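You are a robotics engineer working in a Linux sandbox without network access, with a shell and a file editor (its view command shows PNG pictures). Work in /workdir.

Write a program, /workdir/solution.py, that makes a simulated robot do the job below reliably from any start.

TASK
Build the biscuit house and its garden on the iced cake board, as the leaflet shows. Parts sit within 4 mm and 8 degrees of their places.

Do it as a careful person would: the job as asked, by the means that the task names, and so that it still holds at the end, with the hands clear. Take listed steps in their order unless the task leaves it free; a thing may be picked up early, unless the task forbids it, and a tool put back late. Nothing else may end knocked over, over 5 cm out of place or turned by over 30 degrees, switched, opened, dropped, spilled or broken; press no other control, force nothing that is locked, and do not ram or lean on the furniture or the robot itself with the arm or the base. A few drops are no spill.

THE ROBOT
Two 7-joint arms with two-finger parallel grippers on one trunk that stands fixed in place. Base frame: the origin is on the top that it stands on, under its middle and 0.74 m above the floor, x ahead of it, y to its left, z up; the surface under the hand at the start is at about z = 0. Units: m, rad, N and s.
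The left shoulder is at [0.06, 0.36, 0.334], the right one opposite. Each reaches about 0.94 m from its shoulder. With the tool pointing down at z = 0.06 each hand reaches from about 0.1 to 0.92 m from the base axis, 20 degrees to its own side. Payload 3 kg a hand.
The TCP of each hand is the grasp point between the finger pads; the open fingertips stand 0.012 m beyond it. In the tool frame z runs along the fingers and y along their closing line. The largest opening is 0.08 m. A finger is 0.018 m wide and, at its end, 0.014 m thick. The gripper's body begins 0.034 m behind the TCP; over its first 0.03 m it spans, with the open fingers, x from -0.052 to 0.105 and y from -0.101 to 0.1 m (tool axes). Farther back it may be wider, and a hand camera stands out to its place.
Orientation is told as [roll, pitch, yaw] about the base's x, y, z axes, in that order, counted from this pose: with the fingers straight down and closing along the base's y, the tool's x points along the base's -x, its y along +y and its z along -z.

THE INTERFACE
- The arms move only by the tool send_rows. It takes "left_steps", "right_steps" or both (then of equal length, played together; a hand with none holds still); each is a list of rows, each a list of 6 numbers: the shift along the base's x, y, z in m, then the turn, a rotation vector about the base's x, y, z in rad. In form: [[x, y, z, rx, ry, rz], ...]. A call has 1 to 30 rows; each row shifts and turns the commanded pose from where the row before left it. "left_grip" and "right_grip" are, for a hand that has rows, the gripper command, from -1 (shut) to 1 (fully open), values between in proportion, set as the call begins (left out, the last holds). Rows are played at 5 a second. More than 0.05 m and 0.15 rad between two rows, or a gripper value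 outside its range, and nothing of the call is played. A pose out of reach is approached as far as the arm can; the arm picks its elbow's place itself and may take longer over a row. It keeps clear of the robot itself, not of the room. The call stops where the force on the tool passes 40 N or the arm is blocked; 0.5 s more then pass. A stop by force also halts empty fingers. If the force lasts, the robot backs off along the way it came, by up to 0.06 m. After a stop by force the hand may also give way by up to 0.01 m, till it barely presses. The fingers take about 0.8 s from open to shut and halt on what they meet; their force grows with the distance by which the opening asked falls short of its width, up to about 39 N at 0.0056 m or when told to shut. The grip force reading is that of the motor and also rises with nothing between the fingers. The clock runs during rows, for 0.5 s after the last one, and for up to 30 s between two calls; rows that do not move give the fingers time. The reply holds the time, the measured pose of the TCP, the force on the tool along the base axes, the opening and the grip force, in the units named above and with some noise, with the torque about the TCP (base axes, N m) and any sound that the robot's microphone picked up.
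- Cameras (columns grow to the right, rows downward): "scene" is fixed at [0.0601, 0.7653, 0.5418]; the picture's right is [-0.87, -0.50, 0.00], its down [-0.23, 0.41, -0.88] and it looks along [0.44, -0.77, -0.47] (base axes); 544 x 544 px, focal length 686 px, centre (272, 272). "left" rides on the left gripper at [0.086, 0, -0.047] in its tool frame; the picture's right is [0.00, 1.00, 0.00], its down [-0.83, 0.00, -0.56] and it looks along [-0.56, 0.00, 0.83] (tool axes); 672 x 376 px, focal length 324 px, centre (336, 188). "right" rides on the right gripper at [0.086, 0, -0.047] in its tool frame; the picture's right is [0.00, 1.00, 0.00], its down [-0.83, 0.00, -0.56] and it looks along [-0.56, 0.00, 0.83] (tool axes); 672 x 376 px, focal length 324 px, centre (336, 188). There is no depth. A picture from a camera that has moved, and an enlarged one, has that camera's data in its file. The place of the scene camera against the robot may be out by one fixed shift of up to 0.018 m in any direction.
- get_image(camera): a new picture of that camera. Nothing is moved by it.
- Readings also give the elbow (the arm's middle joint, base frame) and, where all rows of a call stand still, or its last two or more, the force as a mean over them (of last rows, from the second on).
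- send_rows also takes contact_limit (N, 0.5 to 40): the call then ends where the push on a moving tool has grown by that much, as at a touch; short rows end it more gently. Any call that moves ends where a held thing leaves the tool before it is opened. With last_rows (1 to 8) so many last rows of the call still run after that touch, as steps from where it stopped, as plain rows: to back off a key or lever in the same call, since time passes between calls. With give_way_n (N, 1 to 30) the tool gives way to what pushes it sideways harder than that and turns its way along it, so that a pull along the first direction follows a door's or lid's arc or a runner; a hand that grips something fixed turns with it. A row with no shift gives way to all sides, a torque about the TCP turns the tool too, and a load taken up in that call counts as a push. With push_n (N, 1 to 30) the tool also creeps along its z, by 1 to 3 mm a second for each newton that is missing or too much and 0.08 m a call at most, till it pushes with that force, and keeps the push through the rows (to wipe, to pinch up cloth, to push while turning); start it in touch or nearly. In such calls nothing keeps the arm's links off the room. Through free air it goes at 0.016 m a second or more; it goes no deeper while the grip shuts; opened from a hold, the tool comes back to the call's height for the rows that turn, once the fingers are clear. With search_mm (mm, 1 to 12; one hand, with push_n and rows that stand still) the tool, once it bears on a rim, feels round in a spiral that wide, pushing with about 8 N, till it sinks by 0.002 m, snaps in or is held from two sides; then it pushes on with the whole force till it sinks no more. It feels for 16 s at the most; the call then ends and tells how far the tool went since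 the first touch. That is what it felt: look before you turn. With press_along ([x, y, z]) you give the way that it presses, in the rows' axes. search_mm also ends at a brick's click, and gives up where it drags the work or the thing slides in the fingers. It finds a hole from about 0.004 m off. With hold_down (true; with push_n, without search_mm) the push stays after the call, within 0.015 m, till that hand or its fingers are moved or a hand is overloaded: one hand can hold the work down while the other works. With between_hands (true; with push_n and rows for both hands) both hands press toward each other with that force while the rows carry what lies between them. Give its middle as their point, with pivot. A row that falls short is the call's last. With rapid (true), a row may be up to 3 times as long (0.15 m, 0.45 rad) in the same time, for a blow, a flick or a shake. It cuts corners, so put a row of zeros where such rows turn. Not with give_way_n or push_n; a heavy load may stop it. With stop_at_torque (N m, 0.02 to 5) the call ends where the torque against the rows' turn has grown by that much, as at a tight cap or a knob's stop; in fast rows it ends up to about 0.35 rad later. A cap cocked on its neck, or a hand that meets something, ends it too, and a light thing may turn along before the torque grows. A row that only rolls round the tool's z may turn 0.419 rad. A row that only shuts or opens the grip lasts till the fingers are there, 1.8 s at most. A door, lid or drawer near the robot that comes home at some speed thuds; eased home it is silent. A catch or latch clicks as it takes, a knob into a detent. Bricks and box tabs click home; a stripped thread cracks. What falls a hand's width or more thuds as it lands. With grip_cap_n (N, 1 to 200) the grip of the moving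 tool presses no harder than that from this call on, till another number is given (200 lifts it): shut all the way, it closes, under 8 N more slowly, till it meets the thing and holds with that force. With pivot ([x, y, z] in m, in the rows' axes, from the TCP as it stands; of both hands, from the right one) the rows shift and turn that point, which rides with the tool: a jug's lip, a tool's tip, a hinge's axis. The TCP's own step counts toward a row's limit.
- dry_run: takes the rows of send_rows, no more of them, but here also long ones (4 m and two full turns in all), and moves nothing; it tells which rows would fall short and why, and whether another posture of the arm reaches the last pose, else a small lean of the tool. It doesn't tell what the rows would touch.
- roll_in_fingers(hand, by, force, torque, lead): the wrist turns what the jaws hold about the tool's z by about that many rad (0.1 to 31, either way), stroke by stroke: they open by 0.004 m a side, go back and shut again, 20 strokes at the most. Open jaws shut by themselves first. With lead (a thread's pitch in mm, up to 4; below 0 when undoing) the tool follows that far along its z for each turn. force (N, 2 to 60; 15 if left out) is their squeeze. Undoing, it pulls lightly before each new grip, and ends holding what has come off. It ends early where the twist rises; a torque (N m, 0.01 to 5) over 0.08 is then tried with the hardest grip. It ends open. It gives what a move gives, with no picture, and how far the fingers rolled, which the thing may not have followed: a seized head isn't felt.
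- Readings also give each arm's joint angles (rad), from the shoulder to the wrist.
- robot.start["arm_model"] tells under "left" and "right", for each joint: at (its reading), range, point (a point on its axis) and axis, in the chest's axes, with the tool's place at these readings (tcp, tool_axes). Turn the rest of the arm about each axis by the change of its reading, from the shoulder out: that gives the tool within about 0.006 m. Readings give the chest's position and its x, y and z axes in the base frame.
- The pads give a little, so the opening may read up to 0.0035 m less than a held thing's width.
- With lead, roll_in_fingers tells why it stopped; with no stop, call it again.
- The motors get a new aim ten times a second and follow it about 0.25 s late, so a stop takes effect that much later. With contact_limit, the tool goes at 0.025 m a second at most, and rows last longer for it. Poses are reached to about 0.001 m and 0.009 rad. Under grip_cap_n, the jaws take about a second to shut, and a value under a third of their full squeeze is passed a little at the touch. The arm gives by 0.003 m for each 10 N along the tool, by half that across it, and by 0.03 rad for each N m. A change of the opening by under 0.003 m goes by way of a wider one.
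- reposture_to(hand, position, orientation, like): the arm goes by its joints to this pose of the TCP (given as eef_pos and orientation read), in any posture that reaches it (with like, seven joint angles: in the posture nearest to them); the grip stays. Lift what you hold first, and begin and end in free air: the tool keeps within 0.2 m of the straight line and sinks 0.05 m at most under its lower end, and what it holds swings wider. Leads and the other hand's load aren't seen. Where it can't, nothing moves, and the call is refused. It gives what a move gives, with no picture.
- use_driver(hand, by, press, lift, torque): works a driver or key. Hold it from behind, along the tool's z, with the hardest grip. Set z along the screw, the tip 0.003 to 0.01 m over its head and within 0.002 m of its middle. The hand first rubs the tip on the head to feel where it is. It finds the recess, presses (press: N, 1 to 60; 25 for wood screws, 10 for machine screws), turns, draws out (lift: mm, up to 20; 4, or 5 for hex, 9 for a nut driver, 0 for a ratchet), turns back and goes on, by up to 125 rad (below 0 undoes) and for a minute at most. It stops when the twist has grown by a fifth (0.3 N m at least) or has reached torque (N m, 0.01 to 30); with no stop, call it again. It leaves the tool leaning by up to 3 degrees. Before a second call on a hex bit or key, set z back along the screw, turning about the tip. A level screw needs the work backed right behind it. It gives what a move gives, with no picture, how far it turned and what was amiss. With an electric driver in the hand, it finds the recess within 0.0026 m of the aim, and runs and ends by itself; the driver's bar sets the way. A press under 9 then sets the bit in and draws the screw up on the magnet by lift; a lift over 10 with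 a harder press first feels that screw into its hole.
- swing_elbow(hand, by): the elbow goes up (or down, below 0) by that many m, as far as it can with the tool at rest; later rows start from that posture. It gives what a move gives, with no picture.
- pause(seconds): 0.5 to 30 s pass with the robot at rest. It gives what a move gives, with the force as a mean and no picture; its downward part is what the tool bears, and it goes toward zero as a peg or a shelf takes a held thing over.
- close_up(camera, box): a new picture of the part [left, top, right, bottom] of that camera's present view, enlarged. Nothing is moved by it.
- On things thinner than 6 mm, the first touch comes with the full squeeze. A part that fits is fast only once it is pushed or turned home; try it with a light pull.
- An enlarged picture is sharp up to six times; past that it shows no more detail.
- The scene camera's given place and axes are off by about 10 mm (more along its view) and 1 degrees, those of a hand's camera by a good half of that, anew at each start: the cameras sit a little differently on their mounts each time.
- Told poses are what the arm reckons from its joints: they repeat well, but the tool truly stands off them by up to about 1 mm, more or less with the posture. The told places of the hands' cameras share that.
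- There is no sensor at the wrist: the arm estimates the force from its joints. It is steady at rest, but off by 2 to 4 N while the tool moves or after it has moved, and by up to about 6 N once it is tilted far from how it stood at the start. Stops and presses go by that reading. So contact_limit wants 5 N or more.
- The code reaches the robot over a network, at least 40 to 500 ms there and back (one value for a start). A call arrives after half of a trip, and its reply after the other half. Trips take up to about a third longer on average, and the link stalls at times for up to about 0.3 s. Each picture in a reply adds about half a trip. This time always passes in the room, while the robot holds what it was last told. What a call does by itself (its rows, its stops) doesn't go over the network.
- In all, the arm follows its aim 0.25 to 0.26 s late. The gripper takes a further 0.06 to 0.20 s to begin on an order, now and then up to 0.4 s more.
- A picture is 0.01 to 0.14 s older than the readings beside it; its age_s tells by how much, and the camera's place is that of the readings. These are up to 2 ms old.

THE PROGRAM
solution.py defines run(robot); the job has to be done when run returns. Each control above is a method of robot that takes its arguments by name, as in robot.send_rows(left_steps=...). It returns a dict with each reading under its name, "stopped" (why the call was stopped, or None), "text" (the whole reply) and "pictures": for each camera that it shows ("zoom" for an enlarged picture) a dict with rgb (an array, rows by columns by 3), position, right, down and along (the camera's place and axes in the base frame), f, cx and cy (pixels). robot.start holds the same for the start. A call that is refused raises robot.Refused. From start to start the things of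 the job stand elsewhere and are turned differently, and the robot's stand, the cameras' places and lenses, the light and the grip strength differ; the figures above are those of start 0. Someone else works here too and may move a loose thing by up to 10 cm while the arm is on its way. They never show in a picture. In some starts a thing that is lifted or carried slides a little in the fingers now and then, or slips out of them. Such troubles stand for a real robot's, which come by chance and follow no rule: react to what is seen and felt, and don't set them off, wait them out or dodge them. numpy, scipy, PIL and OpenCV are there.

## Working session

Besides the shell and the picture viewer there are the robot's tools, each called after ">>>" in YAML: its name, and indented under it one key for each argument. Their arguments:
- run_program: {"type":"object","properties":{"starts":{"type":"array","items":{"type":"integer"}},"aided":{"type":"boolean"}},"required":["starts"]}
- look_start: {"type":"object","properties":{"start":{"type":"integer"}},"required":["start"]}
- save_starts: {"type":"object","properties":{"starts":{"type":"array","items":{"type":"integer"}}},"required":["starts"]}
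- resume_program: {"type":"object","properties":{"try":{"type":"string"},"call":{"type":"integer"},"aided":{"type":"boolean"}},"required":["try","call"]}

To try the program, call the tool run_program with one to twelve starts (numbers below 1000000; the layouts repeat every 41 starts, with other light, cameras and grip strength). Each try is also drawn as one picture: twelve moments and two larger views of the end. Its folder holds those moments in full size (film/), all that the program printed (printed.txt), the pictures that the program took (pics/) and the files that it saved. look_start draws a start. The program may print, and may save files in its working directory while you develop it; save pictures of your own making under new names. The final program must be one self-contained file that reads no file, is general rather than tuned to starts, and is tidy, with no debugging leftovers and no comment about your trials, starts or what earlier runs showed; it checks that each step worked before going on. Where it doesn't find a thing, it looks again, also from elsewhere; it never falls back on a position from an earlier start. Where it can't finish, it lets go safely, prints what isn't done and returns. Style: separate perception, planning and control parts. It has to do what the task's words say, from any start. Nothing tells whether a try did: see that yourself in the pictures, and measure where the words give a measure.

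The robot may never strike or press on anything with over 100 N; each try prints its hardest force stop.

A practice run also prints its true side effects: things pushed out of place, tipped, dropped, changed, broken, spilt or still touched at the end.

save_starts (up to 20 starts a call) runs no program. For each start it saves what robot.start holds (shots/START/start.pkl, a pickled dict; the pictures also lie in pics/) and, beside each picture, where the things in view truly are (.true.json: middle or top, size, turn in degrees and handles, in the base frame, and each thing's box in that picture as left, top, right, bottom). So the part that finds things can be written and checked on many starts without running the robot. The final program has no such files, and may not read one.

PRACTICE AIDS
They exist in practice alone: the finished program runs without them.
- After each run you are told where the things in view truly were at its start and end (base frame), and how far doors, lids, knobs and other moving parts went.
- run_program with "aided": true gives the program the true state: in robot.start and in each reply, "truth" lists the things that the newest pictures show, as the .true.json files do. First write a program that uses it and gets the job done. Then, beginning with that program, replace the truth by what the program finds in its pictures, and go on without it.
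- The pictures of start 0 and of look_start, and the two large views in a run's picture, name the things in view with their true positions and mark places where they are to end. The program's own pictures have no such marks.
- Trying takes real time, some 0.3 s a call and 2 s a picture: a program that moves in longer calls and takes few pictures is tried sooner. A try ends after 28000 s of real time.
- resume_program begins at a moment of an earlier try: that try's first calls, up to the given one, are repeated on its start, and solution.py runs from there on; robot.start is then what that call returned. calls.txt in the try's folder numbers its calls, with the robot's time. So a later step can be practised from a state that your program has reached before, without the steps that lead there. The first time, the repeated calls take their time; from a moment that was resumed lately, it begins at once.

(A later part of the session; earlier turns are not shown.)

```bash
cd /workdir; cat src/30_see.py
```

```text
# ======================================================================================
# Perception
# ======================================================================================

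# For each colour, the hue (degrees) and the saturation at which it begins, is full, fades and ends.
TINTS = {
    "biscuit": ((17, 21, 31, 35), (0.42, 0.54, 1, 2)),
    "chocolate": ((-8, 2, 21, 25), (0.2, 0.3, 0.72, 0.85)),
    "red": ((-20, -10, 9, 14), (0.48, 0.6, 1, 2)),
    "green": ((80, 100, 150, 165), (0.18, 0.3, 1, 2)),
    "yellow": ((36, 41, 56, 64), (0.58, 0.7, 1, 2)),
    "orange": ((10, 15, 28, 33), (0.66, 0.78, 1, 2)),
    "purple": ((-115, -100, -60, -40), (0.22, 0.36, 1, 2)),
    "mark": ((0, 10, 34, 44), (0.12, 0.24, 1, 2)),
}
PIPING = 2 * MM  # the width of the white lines on the biscuits
WHITE = 170  # the level to which the board's icing is brought in each camera


@dataclass(eq=False)
class Part:
    kind: Kind
    pose: np.ndarray

    @property
    def middle(self):
        return self.kind.middle(self.pose)

    @property
    def points(self):
        return apply(self.pose, self.kind.probes)


@dataclass(eq=False)
class Lens:
    """What is learnt about an arm's camera: how it truly sits on its mount, and its colour cast."""
    arm: Arm
    mount: np.ndarray = field(default_factory=lambda: np.eye(4))
    gains: np.ndarray = field(default_factory=lambda: np.ones(3))


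class World:
    """What is known of the board, the parts and the room."""

    def __init__(self, board):
        self.board = board
        self.parts = []
        self.fixtures = apply(board, np.vstack([ICING, SLOT_RAILS]))
        self.supports = Boxes(SUPPORTS, board)
        self.furniture = [Boxes(FURNITURE, board), Boxes(LEAFLET_ZONE, board @ LEAFLET_STAND)]
        self.area = Boxes(WORK_AREA, board)

    def cloud(self, without=None):
        """Points on all the small things."""
        return np.vstack([self.fixtures] + [apply(p.pose, p.kind.skin) for p in self.parts if p is not without])

    def room(self, points):
        """How far points are from the furniture."""
        return np.min([boxes.distance(points) for boxes in self.furniture], 0)

    def floor(self, points):
        """The height of the board, the tray or the table under points."""
        flat = apply(inverse(self.board), points)[..., None, :2]
        over = (np.abs(flat - self.supports.middle[:, :2]) <= self.supports.half[:, :2]).all(-1)
        tops = self.supports.limits[:, 2, 1]
        return self.board[2, 3] + np.where(over, tops, tops.min()).max(-1)

    def missing(self):
        """A kind for each part whose place is not known."""
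        return list((Counter(kind for kind, _ in PLACES) - Counter(part.kind for part in self.parts)).elements())


class View:
    """One picture of a hand camera. robot_balls stand for what the robot itself hides in it."""

    def __init__(self, picture, lens, posture, robot_balls):
        axes = np.column_stack([picture["right"], picture["down"], picture["along"]])
        self.told = pose(picture["position"], turn(turn_vector(axes)))
        self.focal, self.centre = picture["f"], np.array([picture["cx"], picture["cy"]]) - 0.5
        self.rgb = cv2.GaussianBlur(np.asarray(picture["rgb"], np.float32), (0, 0), 0.7)
        self.size = np.array(self.rgb.shape[1::-1])
        self.lens, self.posture, self.robot_balls = lens, posture, robot_balls
        self.tints = {}
        self.place()

    def place(self):
        """Reckon where the camera truly was, by what is known of it and its arm now."""
        self.frame = self.lens.arm.error(self.posture) @ self.told @ self.lens.mount
        self.eye = self.frame[:3, 3]

    def project(self, points):
        """The pixels of points, and the size of a pixel at each."""
        local = apply(inverse(self.frame), points)
        scale = np.maximum(local[..., 2], MM) / self.focal
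        return local[..., :2] / scale[..., None] + self.centre, scale

    def rays(self, pixels):
        return balls((pixels - self.centre) / self.focal, 1) @ self.frame[:3, :3].T

    def read(self, image, points):
        """The values of an image at a two-dimensional array of points; 0 outside it."""
        pixels = np.clip(self.project(points)[0], -9, 9999).astype(np.float32)
        return cv2.remap(image, pixels, None, cv2.INTER_LINEAR)

    def tint(self, colour):
        """How well each pixel has this colour, from 0 to 1."""
        if colour == "white" and colour not in self.tints:
            self.tints[colour] = np.float32(np.interp((self.rgb * self.lens.gains).min(2) / WHITE, (0.35, 1), (0, 1)))
        if colour not in self.tints:
            hue, saturation, value = cv2.split(cv2.cvtColor(self.rgb * np.float32(self.lens.gains), cv2.COLOR_RGB2HSV))
            hues, saturations = TINTS[colour]
            self.tints[colour] = np.float32(np.interp((hue + 180) % 360 - 180, hues, (0, 1, 1, 0))
                                            * np.interp(saturation, saturations, (0, 1, 1, 0))
                                            * np.interp(saturation * value, (4, 9), (0, 1)))
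        return self.tints[colour]

    def shows(self, points, cloud):
        """Which points are in the picture and not behind the robot or the cloud."""
        pixels = self.project(points)[0]
        inside = ((pixels > 5) & (pixels < self.size - 6)).all(1)
        if inside.any():
            inside[inside] = ~hidden(self.eye, points[inside], np.vstack([self.robot_balls, balls(cloud, 0.7 * GRAIN)]))
        return inside

    def covered(self, blockers):
        """The pixels on which balls appear."""
        pixels, scale = self.project(blockers[:, :3])
        radii = blockers[:, 3] / scale
        near = (scale * self.focal > blockers[:, 3]) & (np.abs(pixels - self.size / 2) < self.size / 2 + radii[:, None]).all(1)
        mask = np.zeros(self.rgb.shape[:2], np.uint8)
        circles = np.round(np.c_[pixels, radii][near]).astype(int)
        small = circles[:, 2] <= 4
        for u, v, r in circles[~small].tolist():
            cv2.circle(mask, (u, v), r, 1, -1)
        circles = circles[small & ((circles[:, :2] >= 0) & (circles[:, :2] < self.size)).all(1)]
        for r in np.unique(circles[:, 2]):
            dots = np.zeros_like(mask)
            dots[tuple(circles[circles[:, 2] == r, 1::-1].T)] = 1
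            mask |= cv2.dilate(dots, cv2.getStructuringElement(cv2.MORPH_ELLIPSE, (2 * r + 1,) * 2))
        return mask > 0


def hidden(eye, points, blockers):
    """Which points have one of the balls between them and the eye."""
    rays, others, radii = points - eye, blockers[:, :3] - eye, blockers[:, 3]
    axis, spans = rays.mean(0), length(others)
    near = angle(others, axis) < angle(rays, axis).max() + np.arcsin(np.minimum(1, radii / spans))
    near &= spans < length(rays).max()
    along = unit(rays) @ others[near].T
    passed = along > np.sqrt(np.maximum(spans[near] ** 2 - radii[near] ** 2, 0))
    return (passed & (along < length(rays)[:, None] - MM)).any(1)


# ---- Fitting a known shape to the edges in pictures -----------------------------------

@dataclass
class Fit:
    pose: np.ndarray
    support: float  # the share of the visible outline that lies on an edge of the right colour
    count: int  # the number of points that do
    roughness: float  # their mean distance from it, with the others counted as far off
    doubt: float  # how far a corner may be off

    @property
    def good(self):
        return self.support > 0.6 and self.count >= 12


def slack(shifts_mm, turns_degrees, axes=np.eye(3), lever=np.zeros(3)):
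    """How far a pose may be off along and about some axes, as a matrix that scales six unit errors.

    The lever leads from the point that the part would turn about to its middle.
    """
    result = np.kron(np.eye(2), axes) * np.r_[np.ones(3) * shifts_mm * MM, np.ones(3) * turns_degrees * DEGREE]
    result[:3] += np.cross(result[3:].T, lever).T
    return result


def trace(view, colour, points, outward, reach):
    """Seek the border of a colour across an outline.

    Gives how far out it lies at each point, whether it was found, and whether it could have been:
    against a background of the same colour it cannot.
    """
    scale = view.project(points)[1]
    half = int(min(2 * reach / np.median(scale), 160)) + 12
    steps = np.arange(-half, half + 1) / 2
    line = points[:, None] + (scale[:, None] * steps)[..., None] * outward[:, None]
    sideways = (unit(np.cross(outward, points - view.eye)) * scale[:, None])[:, None]
    rgb, tint = (np.mean([view.read(image, line + k * sideways) for k in (-1, 0, 1)], 0)
                 for image in (view.rgb, view.tint(colour)))
    tint = grey_closing(tint, (1, 1 + 2 * int(PIPING / np.median(scale))))
    slope = length(gaussian_filter1d(rgb, 1.2, axis=1, order=1))
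    within = np.roll(maximum_filter1d(tint, 5, axis=1), 4, 1)
    beyond = np.roll(minimum_filter1d(tint, 5, axis=1), -5, 1)
    contrast = np.clip(within - beyond, 0, 1)
    peak = (slope >= np.roll(slope, 1, 1)) & (slope > np.roll(slope, -1, 1)) & (np.abs(steps) < steps[-1] - 4)
    score = peak * (contrast > 0.3) * (slope > 0.8) * contrast * np.sqrt(slope) / (1 + (steps / steps[-1]) ** 2)
    row, best = np.arange(len(points)), score.argmax(1)
    before, top, after = (slope[row, best + k] for k in (-1, 0, 1))
    offsets = (steps[best] + 0.25 * (before - after) / np.minimum(before - 2 * top + after, -1e-6)) * scale
    return offsets, score[row, best] > 0, beyond[:, half] < 0.5


def borders(view, kind, frame, reach, cloud):
    """The visible outline of a part: points, outward directions, and what trace finds there."""
    result = [(np.zeros((0, 3)), np.zeros((0, 3)), np.zeros(0), np.zeros(0, bool), np.zeros(0, bool))]
    for colour, solid in kind.coats.items():
        points, outward = solid.outline(apply(inverse(frame), view.eye))
        points, outward = apply(frame, points), outward @ frame[:3, :3].T
        rest = [apply(frame, other.skin) for other in kind.coats.values() if other is not solid]
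        seen = view.shows(points, np.vstack([cloud] + rest))
        if seen.any():
            result.append((points[seen], outward[seen]) + trace(view, colour, points[seen], outward[seen], reach))
    return tuple(map(np.concatenate, zip(*result)))


def fit_outline(kind, guess, leeway, views, cloud, reaches=(5, 3, 2, 1.5), start=None):
    """Move a part from its guessed pose, within a leeway made by slack, onto its edges in the views.

    Each view may be shifted a little against the others, and may show the part a little swollen or shrunk.
    """
    stiffness = block_diag(np.linalg.inv(leeway @ leeway.T), np.eye(4 * len(views)) / (0.3 * MM) ** 2)
    frame = guess if start is None else start
    for reach in np.array(reaches) * MM:
        traced = [borders(view, kind, frame, reach + 0.5 * MM, cloud) for view in views]
        points, outward, offsets, found, telling = map(np.concatenate, zip(*traced))
        middle = kind.middle(frame)
        rates = np.c_[outward, np.cross(points - middle, outward), block_diag(*(balls(one[1], 1) for one in traced))]
        drift = np.r_[middle - kind.middle(guess), difference(guess, frame)[3:], np.zeros(4 * len(views))]
        step = np.zeros(len(drift))
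        for width in (2, 1, 0.6, 0.4, 0.3, 0.3):
            weighted = rates.T * found / (1 + ((rates @ step - offsets) / (width * reach)) ** 2) / MM ** 2
            spread = np.linalg.inv(weighted @ rates + stiffness)
            step = spread @ (weighted @ offsets - stiffness @ drift)
        frame = shifted(about(middle, step[3:6]) @ frame, step[:3])
    misses = np.where(found, np.minimum(np.abs(rates @ step - offsets) / reach, 1), 1)
    on_edge = misses < 1
    counted = on_edge | telling
    levers = np.cross((apply(frame, kind.solid.vertices) - middle)[:, None], np.eye(3))
    corners = np.concatenate([np.broadcast_to(np.eye(3), levers.shape), levers], 2)
    doubt = np.sqrt(np.einsum("nij,jk,nik->n", corners, spread[:6, :6], corners).max())
    return Fit(frame, on_edge.sum() / max(counted.sum(), 1), int(on_edge.sum()),
               misses[counted].mean() if counted.any() else 1, doubt)


# ---- The board and the cameras --------------------------------------------------------

def levelled(board):
    return pose((*board[:2, 3], BOARD_HEIGHT), turn(Z * np.arctan2(board[1, 0], board[0, 0])))


def match_board(view, yaws):
    """The board's rough pose, from a likeness of it slid over the picture as laid flat, and how alike they are."""
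    cell, half = 2.5 * MM, 84
    ray = view.rays(view.centre[None])[0]
    ahead = view.eye + ray * (BOARD_HEIGHT - view.eye[2]) / ray[2]
    ground = ahead + np.insert(np.mgrid[-200:200, -200:200].transpose(1, 2, 0) * cell, 2, 0, 2)
    valid = view.read(np.float32(~view.covered(view.robot_balls)), ground)
    flat = np.log(view.read(view.rgb.min(2), ground) + 10)

    def detail(image, weight):
        fine, coarse = (cv2.GaussianBlur(image * weight, (0, 0), s) / (cv2.GaussianBlur(weight, (0, 0), s) + 1e-3)
                        for s in (1.2, 8))
        return np.clip(fine - coarse, -0.4, 0.4) * weight

    flat, matches = detail(flat, np.float32(valid > 0.99)), []
    sheet = np.array([(-116, -156, 0), (116, -156, 0), (116, 156, 0), (-116, 156, 0)]) * MM
    for yaw in yaws:
        axes = turn(Z * yaw)
        likeness = np.zeros((2 * half + 1,) * 2, np.float32)
        for polygon, shade in [(sheet, 1)] + [(strip, -0.3) for strip in MARKS.strips]:
            cv2.fillConvexPoly(likeness, np.int32(((polygon @ axes.T)[:, 1::-1] / cell + half) * 16), shade, shift=4)
        scores = cv2.matchTemplate(flat, detail(likeness, np.ones_like(likeness)), cv2.TM_CCORR)
        row, column = np.unravel_index(scores.argmax(), scores.shape)
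        matches.append((scores.max(), pose(ground[row + half, column + half], axes)))
    return max(matches, key=lambda match: match[0])[1]


def see_board(view, yaws):
    """Fit the board in one view; also sets the camera's colour gains from its white icing."""
    rough = match_board(view, yaws)
    sheet = apply(rough, np.insert(np.mgrid[-0.1:0.1:20j, -0.14:0.14:20j].reshape(2, -1).T, 2, 0, 1))
    sheet = sheet[view.shows(sheet, np.zeros((0, 3)))]
    if len(sheet) > 50:
        white = np.median(view.read(view.rgb, sheet[None])[0], 0)
        view.lens.gains = WHITE / white
    return fit_outline(BOARD, rough, slack(8, (1, 1, 4)), [view], apply(rough, ICING), (7, 5, 3, 2, 1.2, 1.2))


def calibrate(sightings):
    """From the board's pose in each of several views, learn the mounts and the joints; gives its true pose."""
    board, lenses, lines = levelled(next(iter(sightings.values()))), list({view.lens: 0 for view in sightings}), []
    for view, seen in sightings.items():
        points, outward, offsets, found, _ = borders(view, BOARD, seen, 1.2 * MM, apply(seen, ICING))
        normals = unit(outward + unit(view.eye - points) * (offsets / length(view.eye - points))[:, None])
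        lines.append((view, apply(inverse(seen), points[found]), normals[found] @ view.frame[:3, :3]))
    # The unknowns and their usual sizes: the board's place and turn; each mount and its joints; each view's own error.
    sizes = np.r_[0.05, 0.05, 0.0002, 0.1, np.tile([0.005] * 3 + [0.01] * 3 + [0.0015] * 7, len(lenses)),
                  np.tile([0.0001] * 3 + [0.0003] * 4, len(lines))]
    start, values = board, np.zeros(len(sizes))
    for width in np.geomspace(20, 0.3, 10) * MM:
        shared, own, gaps = [], [], []
        for (view, points, normals), error in zip(lines, values[-7 * len(lines):].reshape(-1, 7)):
            points, normals = apply(board, points), normals @ view.frame[:3, :3].T
            axes, pivots = view.lens.arm.joints(view.lens.arm.motions(view.posture)[0])
            by_mount = -np.c_[normals @ view.frame[:3, :3], np.cross(points - view.eye, normals) @ view.frame[:3, :3]]
            by_joints = -(np.cross(axes, points[:, None] - pivots) * normals[:, None]).sum(2)
            shared.append(np.hstack([normals, np.cross(points - board[:3, 3], normals)[:, 2:]]
                                    + [np.c_[by_mount, by_joints] * (lens is view.lens) for lens in lenses]))
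            own.append(balls(by_mount, 1))
            gaps.append(((points - view.eye) * normals).sum(1) + own[-1] @ error)
        rates, gaps = np.c_[np.vstack(shared), block_diag(*own)], np.concatenate(gaps)
        weighted = rates.T / (1 + (gaps / width) ** 2) / (0.3 * MM) ** 2
        values -= np.linalg.solve(weighted @ rates + np.diag(sizes ** -2), weighted @ gaps + values / sizes ** 2)
        board = shifted(start @ pose(axes=turn(Z * values[3])), values[:3])
        for lens, learnt in zip(lenses, values[4:-7 * len(lines)].reshape(-1, 13)):
            lens.mount, lens.arm.offsets = pose(learnt[:3], turn(learnt[3:6])), learnt[6:].copy()
        for view in sightings:
            view.place()
    return board


def recalibrate(views, board):
    """Calibrate with every view that shows some of the marks near where they are expected."""
    fits = {view: fit_outline(BOARD, board, slack(3, 1), [view], apply(board, ICING), (4, 3, 2, 1.2)) for view in views}
    board = calibrate({view: fit.pose for view, fit in fits.items() if fit.support > 0.8 and fit.count > 25})
    for view in views:
        view.place()
    return board


# ---- Finding parts --------------------------------------------------------------------

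class Evidence:
    """Scores poses of a kind by whether they fall on its colour, where nothing known accounts for that."""

    def __init__(self, kind, views, cloud):
        self.kind, self.views, self.fresh, self.gaps, self.excused = kind, views, [], [], []
        self.probes = (kind.probes - kind.solid.middle) * (1 - MM / kind.solid.half)
        for view in views:
            known = view.covered(np.vstack([view.robot_balls, balls(cloud, 0.7 * GRAIN)]))
            fresh = np.uint8((view.tint(kind.colour) > 0.4) & ~known)
            fresh = cv2.morphologyEx(fresh, cv2.MORPH_OPEN, np.ones((2, 2), np.uint8))
            piping = np.ones((1 + 2 * round(view.focal / 110),) * 2, np.uint8)
            fresh = cv2.morphologyEx(fresh, cv2.MORPH_CLOSE, piping)
            others = np.max([view.tint(colour) for colour in {*TINTS, *kind.coats} - {"mark"}], 0) > 0.6
            self.fresh.append(np.argwhere(fresh)[:, ::-1])
            self.gaps.append(cv2.distanceTransform(1 - fresh, cv2.DIST_L2, 3).clip(0, 999))
            self.excused.append(np.float32(np.where(known, 0, np.where(others, -0.3, -1))))

    def score(self, middles, axes, blur):
        """Summed over the views: 1 if all of the part is on fresh colour, down to -1 if blur away from it."""
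        points = middles[:, None] + self.probes @ axes.transpose(0, 2, 1)
        total = np.zeros(len(middles))
        for view, gaps, excused in zip(self.views, self.gaps, self.excused):
            pixels, scale = view.project(points)
            inside = ((pixels >= 0) & (pixels <= view.size - 1)).all(2)
            column, row = np.int32(pixels[inside] + 0.5).T
            marks = np.zeros(inside.shape)
            marks[inside] = np.maximum(1 - 2 * gaps[row, column] * scale[inside] / blur, excused[row, column])
            total += marks.mean(1)
        return total

    def climb(self, middles, axes, leeway, allowed=lambda middles, axes: True):
        """Improve many guesses side by side by ever smaller random steps; gives the best pose."""
        for size, blur, keep in zip(np.geomspace(1, 0.1, 20), np.geomspace(14, 3, 20), np.geomspace(32, 4, 20)):
            best = np.argsort(-self.score(middles, axes, blur * MM))[:int(keep)]
            steps = RANDOM.normal(size=(len(best), 14, 6)) * (RANDOM.random((len(best), 14, 6)) < 0.6) @ leeway.T * size
            steps[:, 0] = 0
            middles = (middles[best, None] + steps[..., :3]).reshape(-1, 3)
            axes = turn(steps[..., 3:].reshape(-1, 3)) @ np.repeat(axes[best], 14, 0)
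            scores = np.where(allowed(middles, axes), self.score(middles, axes, blur * MM), -99).reshape(-1, 14)
            winners = (np.arange(len(best)) * 14 + scores.argmax(1))[np.argsort(-scores.max(1))]
            middles, axes = middles[winners], axes[winners]
        return pose(middles[0] - axes[0] @ self.kind.solid.middle, axes[0])

    def guesses(self, world):
        """Middles and axes of random resting poses that each put a point of the part on a fresh pixel."""
        corners = self.kind.solid.vertices - self.kind.solid.middle
        result = [(np.zeros((0, 3)), np.zeros((0, 3, 3)))]
        for view, pixels in zip(self.views, self.fresh):
            count = min(2500, 2 * len(pixels))
            if count:
                axes = resting_axes(self.kind, RANDOM.integers(len(self.kind.rests), size=count), RANDOM.uniform(0, 360, count))
                rays = view.rays(RANDOM.choice(pixels, count))
                arms = (axes @ RANDOM.choice(self.probes, count)[..., None])[..., 0]
                heights = arms[:, 2] - (axes[:, 2] @ corners.T).min(1)
                middles = np.tile(world.board[:3, 3], (count, 1))
                for _ in range(2):
                    spans = (world.floor(middles) + heights - view.eye[2]) / np.minimum(rays[:, 2], -0.01)
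                    middles = view.eye + spans[:, None] * rays - arms
                result.append((middles, axes))
        return map(np.concatenate, zip(*result))


def resting_axes(kind, rests, yaws):
    return Rotation.from_euler("xyz", np.c_[np.array(kind.rests)[rests], yaws], degrees=True).as_matrix()


def ways_to_lie(kind, guess):
    """The axes of the resting poses that look much like a guessed pose."""
    if kind.is_round:
        ways = [(rest, yaw) for rest, (tip, _) in enumerate(kind.rests) for yaw in range(0, 360, 60 if tip % 180 else 360)]
        return resting_axes(kind, *np.array(ways).T)
    ups, result = resting_axes(kind, np.arange(len(kind.rests)), np.zeros(len(kind.rests)))[:, 2], []
    for quarter, up in itertools.product(Rotation.create_group("O").as_matrix(), ups):
        axes = guess[:3, :3] @ quarter
        if angle(axes @ up, Z) < 60 * DEGREE and (abs(quarter[1, 1]) > 0.5 or not kind.is_plate):
            level = pose(axes=turn(unit(np.cross(axes @ up, Z)) * angle(axes @ up, Z)) @ axes)
            if all(kind.offset(level, pose(axes=other))[1] > 10 * DEGREE for other in result):
                result.append(level[:3, :3])
    return result


def fit_resting(kind, guess, views, world, cloud):
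    """Fit a loose part: flat on what is under it, unless a tilted pose is clearly better."""
    middle, corners = kind.middle(guess), kind.solid.vertices - kind.solid.middle
    leeway, fits = slack((5, 5, 0.3), (0.3, 0.3, 40 if kind.is_round else 12)), []
    for axes in ways_to_lie(kind, guess):
        drop = middle[2] + (corners @ axes[2]).min() - world.floor(middle)
        fits.append(fit_outline(kind, pose(middle - axes @ kind.solid.middle - drop * Z, axes), leeway, views, cloud))
    fits.sort(key=lambda fit: fit.roughness)
    tilted = min((fit_outline(kind, start, slack(5, 15), views, cloud, (7, 5, 3, 2, 1.5))
                  for start in [guess] + [fit.pose for fit in fits[:3]]), key=lambda fit: fit.roughness)
    return tilted if not fits or tilted.roughness < fits[0].roughness - 0.1 else fits[0]


def nearest_views(views, point, count=6):
    """The views that have a point in them, the most detailed first."""
    showing = [view for view in views if view.shows(point[None], np.zeros((0, 3)))[0]]
    return sorted(showing, key=lambda view: view.project(point)[1])[:count]


def search(kind, views, world):
    """Find one more part of a kind anywhere in the views; gives a Fit or None."""
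    cloud = world.cloud()
    evidence, solids = Evidence(kind, views, cloud), cKDTree(cloud)

    def allowed(middles, axes):
        points = middles[:, None] + evidence.probes[:12] @ axes.transpose(0, 2, 1)
        above = (points[..., 2] - world.floor(points)).min(1, initial=0) > -3 * MM
        return above & (world.area.distance(middles) < 0) & (world.room(middles) > 5 * MM)

    middles, axes = evidence.guesses(world)
    scores = np.where(allowed(middles, axes), evidence.score(middles, axes, 14 * MM), -99)
    for _ in range(4):
        if scores.max(initial=0) < 0.5:
            break
        near = (length(middles - middles[scores.argmax()]) < kind.radius) & (scores > -99)
        scores[near] = -99
        guess = evidence.climb(middles[near], axes[near], slack((9, 9, 3), (6, 6, 14)), allowed)
        close = nearest_views(views, kind.middle(guess))
        if len(close) > 1:
            fit = fit_resting(kind, guess, close, world, cloud)
            DEBUG(kind, guess, fit)
            if fit.good and np.mean(solids.query(apply(fit.pose, kind.probes))[0] < 2.5 * MM) < 0.5:
                return fit
    return None


def leeway_at_rest(kind, frame):
    """How a part can be off while it rests: along and leaning if it stands between rails, else on the level."""
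    if kind.is_plate and angle(frame[:3, 2], Z) < 30 * DEGREE:
        return slack((4, 1, 0.5), (4, 0.7, 1.5), frame[:3, :3], kind.middle(frame) - frame[:3, 3])
    return slack((4, 4, 1), (2, 2, 6))


def leeway_in_hand(part, tool):
    """How a held part can be off: it slides and turns between the pads."""
    return slack((2, 0.5, 2), (1.2, 3, 1.2), tool[:3, :3], part.middle - apply(tool, PAD))


def check_slots(views, world):
    """Add to the world the parts that the views show in the tray's slots."""
    expected = World(world.board)
    expected.parts = [Part(kind, world.board @ frame) for kind, frame in SLOTS]
    for part in expected.parts:
        close = nearest_views(views, part.middle)
        fit = close and fit_outline(part.kind, part.pose, leeway_at_rest(part.kind, part.pose), close, expected.cloud(part))
        DEBUG(part.kind, part.pose, fit)
        if fit and fit.support > 0.45:
            world.parts.append(Part(part.kind, fit.pose))


def take_stock(views, world):
    """Add to the world the missing parts that the views show, the large ones first."""
    for kind in sorted(world.missing(), key=lambda kind: -len(kind.skin)):
        if fit := search(kind, views, world):
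            world.parts.append(Part(kind, fit.pose))


DEBUG = lambda *a: None


def track(kind, guess, leeway, views, cloud):
    """Fit a part that should be near a guessed pose, also if it has slid or tipped somewhat."""
    fit = fit_outline(kind, guess, leeway, views, cloud)
    if fit.support > 0.85:
        return fit
    steps = RANDOM.normal(size=(600, 6)) @ leeway.T * 1.5
    found = Evidence(kind, views, cloud).climb(kind.middle(guess) + steps[:, :3], turn(steps[:, 3:]) @ guess[:3, :3], leeway)
    other = fit_outline(kind, guess, leeway, views, cloud, start=found)
    return other if other.count * other.support > 1.1 * fit.count * fit.support else fit
```

```bash
cd /workdir; cat src/40_plan.py
```

```text
# ======================================================================================
# Planning
# ======================================================================================
# An option is a generator: it yields its costs, the quickly reckoned ones first, and returns its
# result, or None once it turns out not to work. Only the cheapest option is ever worked on.

HEADWAY = 0.25  # taken off an option's cost for each hard test that it passes, which shortens the search
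GAPE = 16 * MM  # by how much the fingers are wider than a part as they come
EASE = 7 * MM  # and as they leave


def cheapest(options):
    """The option that is the cheapest of several."""
    heap, spent = [(0, number, option) for number, option in enumerate(options)], 0
    while heap:
        cost, number, option = heapq.heappop(heap)
        if cost > spent:
            yield cost - spent
            spent = cost
        try:
            heapq.heappush(heap, (cost + next(option), number, option))
        except StopIteration as end:
            if end.value is not None:
                yield cost - spent
                return end.value


def choose(options):
    """The result of the cheapest option that works, or None."""
    best = cheapest(options)
    while True:
        try:
            next(best)
        except StopIteration as end:
            return end.value


@dataclass
class Grip:
    tool: np.ndarray  # in the part's frame
    width: float
    cost: float = 0


@dataclass
class Stance:
    """A tool pose at a part, the straight ways to and from it, and the arm's postures before, at and after it."""
    tool: np.ndarray
    opening: float
    way_in: np.ndarray
    way_out: np.ndarray
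    postures: np.ndarray


@dataclass
class Transfer:
    hand: str
    part: Part
    grip: Grip
    taking: Stance
    goal: np.ndarray


@lru_cache(maxsize=None)
def grips(kind):
    """Every way to hold a kind of part, leaving out those that differ only by its symmetry."""
    result = []
    for pinch in kind.pinches:
        closing, point = np.array(pinch.closing, float), np.array(pinch.point) * MM
        for lean, side, short in itertools.product(range(0, 360, 15), (1, -1) if point[0] else (1,), pinch.shallow):
            along = turn(closing * lean * DEGREE) @ (Y if closing[2] else -Z)
            axes = np.column_stack([np.cross(side * closing, along), side * closing, along])
            tool = pose(point - short * MM * along - axes @ PAD, axes)
            if Boxes(PALM + fingers(pinch.width * MM)[4:], tool).distance(kind.skin).min() > 0:
                result.append(Grip(tool, pinch.width * MM, pinch.cost + 0.06 * short))
    return result


class Space:
    """The free space of one arm, between the room, the parts and the balls of the other arm."""

    def __init__(self, world, arm, other_arm, without=None):
        """other_arm holds its balls as it stands, and then in the postures that it is about to take."""
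        self.world, self.arm, self.in_sight, self.other_arm = world, arm, other_arm[0], np.vstack(other_arm)
        self.cloud = world.cloud(without)
        self.tree = cKDTree(self.cloud)

    def hand_room(self, tool, opening):
        """The least gap round the hand, by its exact shape."""
        hand = Boxes(PALM + fingers(opening), tool)
        x, y, z = tool[:3, :3].T @ self.cloud.T - (tool[:3, 3] @ tool[:3, :3])[:, None]
        by_fingers = (np.abs(x) < 0.02) & (np.abs(y) < opening / 2 + 0.036) & (z < 0.02)
        by_palm = (np.abs(x - 0.03) < 0.095) & (np.abs(y) < 0.115) & (z < -0.022)
        skin = np.vstack([apply(tool, PALM_SKIN), hand.corners()])
        return min(hand.distance(self.cloud[by_fingers | by_palm]).min(initial=0.01),
                   self.world.supports.distance(skin).min(), self.world.room(skin).min() - 4 * MM)

    def gaps(self, postures, on_tool, at_work=False):
        """The moving balls' places in each posture and the gap round each. At work, hand_room tells the rest."""
        bulk = self.arm.balls(postures, on_tool)
        base, bulk = np.split(bulk, [np.sum(self.arm.links < 2)], axis=1)
        centres, tool = bulk[..., :3], slice(-len(on_tool), None)

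        def to_balls(points, others):
            return (length(points[:, :, None] - others[:, None, :, :3]) - others[:, None, :, 3]).min(2)

        gaps = self.world.supports.distance(centres)
        low = centres[..., 2] - bulk[..., 3] < self.tree.maxes[2] + 0.04
        gaps[low] = np.minimum(gaps[low], self.tree.query(centres[low], eps=0.03, distance_upper_bound=0.11)[0])
        if at_work:
            gaps[:, tool] = 1
        gaps = np.min([gaps, self.world.room(centres), TRUNK.distance(centres),
                       to_balls(centres, self.other_arm[None]) - 0.02], 0)
        gaps[:, tool] = np.minimum(gaps[:, tool], to_balls(centres[:, tool], base))
        return centres, gaps - bulk[..., 3]

    def stance(self, tool, widths, way_in, way_out):
        """Option: to come to a tool pose and to leave it, with the fingers open by widths on the two ways."""
        tilt = angle(tool[:3, 2], -Z)
        if tilt > 95 * DEGREE:
            return None
        yield tilt ** 2
        room = self.hand_room(tool, max(widths))
        for share, (width, way) in itertools.product((0, 0.15, 0.4, 0.7, 1), zip(widths, (way_in, way_out))):
            if room < 0.6 * MM:
                return None
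            room = min(room, self.hand_room(shifted(tool, share * way), width))
        yield max(0, 1 - room / (5 * MM)) ** 2 - HEADWAY
        postures = self.arm.postures(tool)[:8]
        if not len(postures):
            return None
        (entries, enters), (exits, leaves) = (self.arm.approach(postures, shifted(tool, way)) for way in (way_in, way_out))
        passed = np.vstack([entries, postures, exits])
        room = self.gaps(passed, PALM_BALLS, at_work=True)[1].min(1).reshape(3, -1).min(0)
        costs = self.arm.strain(passed).reshape(3, -1).max(0) + np.maximum(0, 1 - room / 0.03) ** 2
        costs[~(enters & leaves & (room > 5 * MM))] = np.inf
        if costs.min() < np.inf:
            yield costs.min() - HEADWAY
            return Stance(tool, max(widths), way_in, way_out, passed[costs.argmin()::len(postures)])

    def taking(self, part, grip):
        """Option: to take a part from where it is."""
        upright = part.kind.is_plate and angle(part.pose[:3, 2], Z) < 30 * DEGREE
        lift = (part.pose[:3, 2] if upright else Z) * (max(part.kind.sinks, 25) + 35) * MM

        def option(twin, gape, cost):
            yield cost
            tool = part.pose @ twin @ grip.tool
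            widths = min(grip.width + gape, WIDEST), grip.width
            return (yield from self.stance(tool, widths, -0.065 * tool[:3, 2], lift))

        return cheapest(option(twin, *gape) for twin in part.kind.twins for gape in ((GAPE, 0), (EASE, 0.6)))

    def setting(self, kind, grip, goals):
        """Option: to set a held part down in one of the goal poses, or to let it go just above."""
        def option(goal, short):
            yield short
            tool = shifted(goal @ grip.tool, short * MM * Z)
            widths = grip.width, min(grip.width + EASE, WIDEST)
            return (yield from self.stance(tool, widths, (kind.sinks + 45) * MM * Z, -0.07 * tool[:3, 2]))

        return cheapest(option(goal, short) for goal in goals for short in (0, 2, 4))

    def transfer(self, part, grip, goal):
        """Option: to take a part and set it down at its goal with one grip."""
        ends = [[frame @ twin for twin in part.kind.twins] for frame in (part.pose, goal)]
        tilts = [min(angle((frame @ grip.tool)[:3, 2], -Z) for frame in frames) for frames in ends]
        if max(tilts) > 95 * DEGREE:
            return None
        yield grip.cost + 0.5 * max(tilts) ** 2
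        if (yield from self.setting(part.kind, grip, ends[1])):
            taking = yield from self.taking(part, grip)
            return taking and Transfer(self.arm.hand, part, grip, taking, goal)

    @cached_property
    def free_spots(self):
        """A few level spots with nothing near, spread over the work area."""
        grid = apply(self.world.board, np.insert(np.mgrid[-0.24:0.14:0.01, -0.4:0.4:0.01].reshape(2, -1).T, 2, 0, 1))
        grid[:, 2] = self.world.floor(grid)
        level = np.all([self.world.floor(grid + 0.022 * way) == grid[:, 2] for way in (X + Y, X - Y, Y - X, -X - Y)], 0)
        grid = grid[level & (self.tree.query(grid)[0] > 0.04)]
        spots = []
        for point in sorted(grid, key=lambda point: length(point - self.world.board[:3, 3])):
            if all(length(point - other) > 0.09 for other in spots):
                spots.append(point)
        return spots[:8]

    def aside(self, kind, grip, most_tilt=np.pi):
        """Option: a pose in which to put a held part aside, in an empty slot or as nearly upright as can be."""
        def in_slot(goal):
            if self.tree.query(apply(goal, 25 * MM * Z))[0] > 12 * MM:
                return goal if (yield from self.setting(kind, grip, [goal @ twin for twin in kind.twins])) else None

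        def on_spot(place, yaw, pitch):
            axes = turn(Z * yaw * DEGREE) @ turn(Y * pitch * DEGREE) @ TOOL_DOWN @ grip.tool[:3, :3].T
            goal = pose(place - axes @ kind.solid.middle * (1, 1, 0) - (kind.skin @ axes[2]).min() * Z, axes)
            return goal if (yield from self.setting(kind, grip, [goal])) else None

        def leaning(pitch):
            tilt = angle(turn(Y * pitch * DEGREE) @ TOOL_DOWN @ grip.tool[2, :3], Z)
            if tilt < most_tilt:
                yield 6 * tilt
                return (yield from cheapest(on_spot(place, yaw, pitch)
                                            for place in self.free_spots for yaw in range(0, 360, 45)))

        if kind.is_plate:
            return cheapest(in_slot(self.world.board @ frame) for other, frame in SLOTS if other is kind)
        return cheapest(map(leaning, range(-60, 61, 15)))

    def regrip(self, part, grip):
        """Option: to take a part and put it aside, more upright if it is tipped, where it can be taken anew."""
        yield grip.cost + 2 * angle(grip.tool[:3, 2], -Z)
        taking = yield from self.taking(part, grip)
        if taking:
            goal = yield from self.aside(part.kind, grip, max(angle(part.pose[:3, 2], Z) - 50 * DEGREE, 5 * DEGREE))
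            return None if goal is None else Transfer(self.arm.hand, part, grip, taking, goal)

    def viewpoint(self, posture, points, wish, distance):
        """Option: a posture from which the camera sees points; wish gives the cost of each direction of view."""
        blockers = np.vstack([self.in_sight, balls(self.cloud, 0.7 * GRAIN)])
        blockers = blockers[cKDTree(points).query(blockers[:, :3], distance_upper_bound=0.02)[0] > 0.012]
        on_tool = np.vstack([PALM_BALLS, finger_balls(WIDEST), finger_balls(0.02)])

        def option(bearing, dip, span):
            axes = turn(Z * bearing * DEGREE) @ turn(Y * (dip * DEGREE - angle(CAMERA[:3, 2], -X))) @ TOOL_DOWN
            direction = axes @ CAMERA[:3, 2]
            yield wish(direction) + abs(np.log(span))
            eye = points.mean(0) - span * distance * direction
            tool = pose(eye - axes @ CAMERA[:3, 3], axes)
            yield 3 * hidden(eye, points, blockers).mean()
            found = self.arm.postures(tool)[:8]
            found = found[self.gaps(found, on_tool)[1].min(1) > 0.025] if len(found) else found
            if len(found):
                costs = 0.5 * self.arm.strain(found) + 0.03 * np.abs(found - posture).max(1)
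                yield costs.min()
                return self.arm.hand, found[costs.argmin()]

        return cheapest(itertools.starmap(option, itertools.product(range(0, 360, 15), range(10, 86, 15), (0.75, 1, 1.3))))

    def route(self, start, end, on_tool, refused=()):
        """Postures that lead from start to end with the joints turning evenly between them, or None.

        It does not set out toward any of the refused postures.
        """
        places, gaps = self.gaps(np.array([start, end]), on_tool)

        def passable(first, second, margin):
            way = np.linspace(first, second, 2 + int(np.abs(second - first) @ (30, 30, 20, 25, 12, 14, 6)))
            for some in (way[len(way) // 8::len(way) // 4 + 1], way):
                centres, room = self.gaps(some, on_tool)
                near_ends = gaps - MM + 0.3 * np.maximum(0, length(centres[:, None] - places) - 0.05)
                if (room < np.minimum(margin, near_ends.min(1))).any():
                    return False
            return True

        nodes = [start, end, PARKED]
        for posture, by in itertools.product((start, end), (0.07 * Z, 0.16 * Z, -0.1 * X, 0.1 * Y, -0.1 * Y)):
            nodes.append(self.arm.approach(posture[None], shifted(self.arm.tool(posture), by), margin=0.15)[0][0])
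        for margin, extra in ((0.03, 0), (0.025, 30), (0.01, 60)):
            between = start + RANDOM.random((extra, 1)) * (end - start) + RANDOM.normal(size=(extra, 7)) * 0.35
            stops = np.vstack([nodes, np.clip(between, self.arm.range[0] + 0.15, self.arm.range[1] - 0.15)])
            heap, reached = [(0, 0, [0])], set()
            while heap:
                _, cost, path = heapq.heappop(heap)
                if path[-1] in reached or len(path) > 1 and not passable(*stops[path[-2:]], margin):
                    continue
                if path[-1] == 1:
                    return stops[path]
                reached.add(path[-1])
                for node in set(range(len(stops))) - reached:
                    if len(path) == 1 and any(length(stops[node] - posture) < 0.1 for posture in refused):
                        continue
                    further = cost + 0.3 + length(stops[node] - stops[path[-1]])
                    heapq.heappush(heap, (further + 1.5 * length(end - stops[node]), further, path + [node]))
        return None
```

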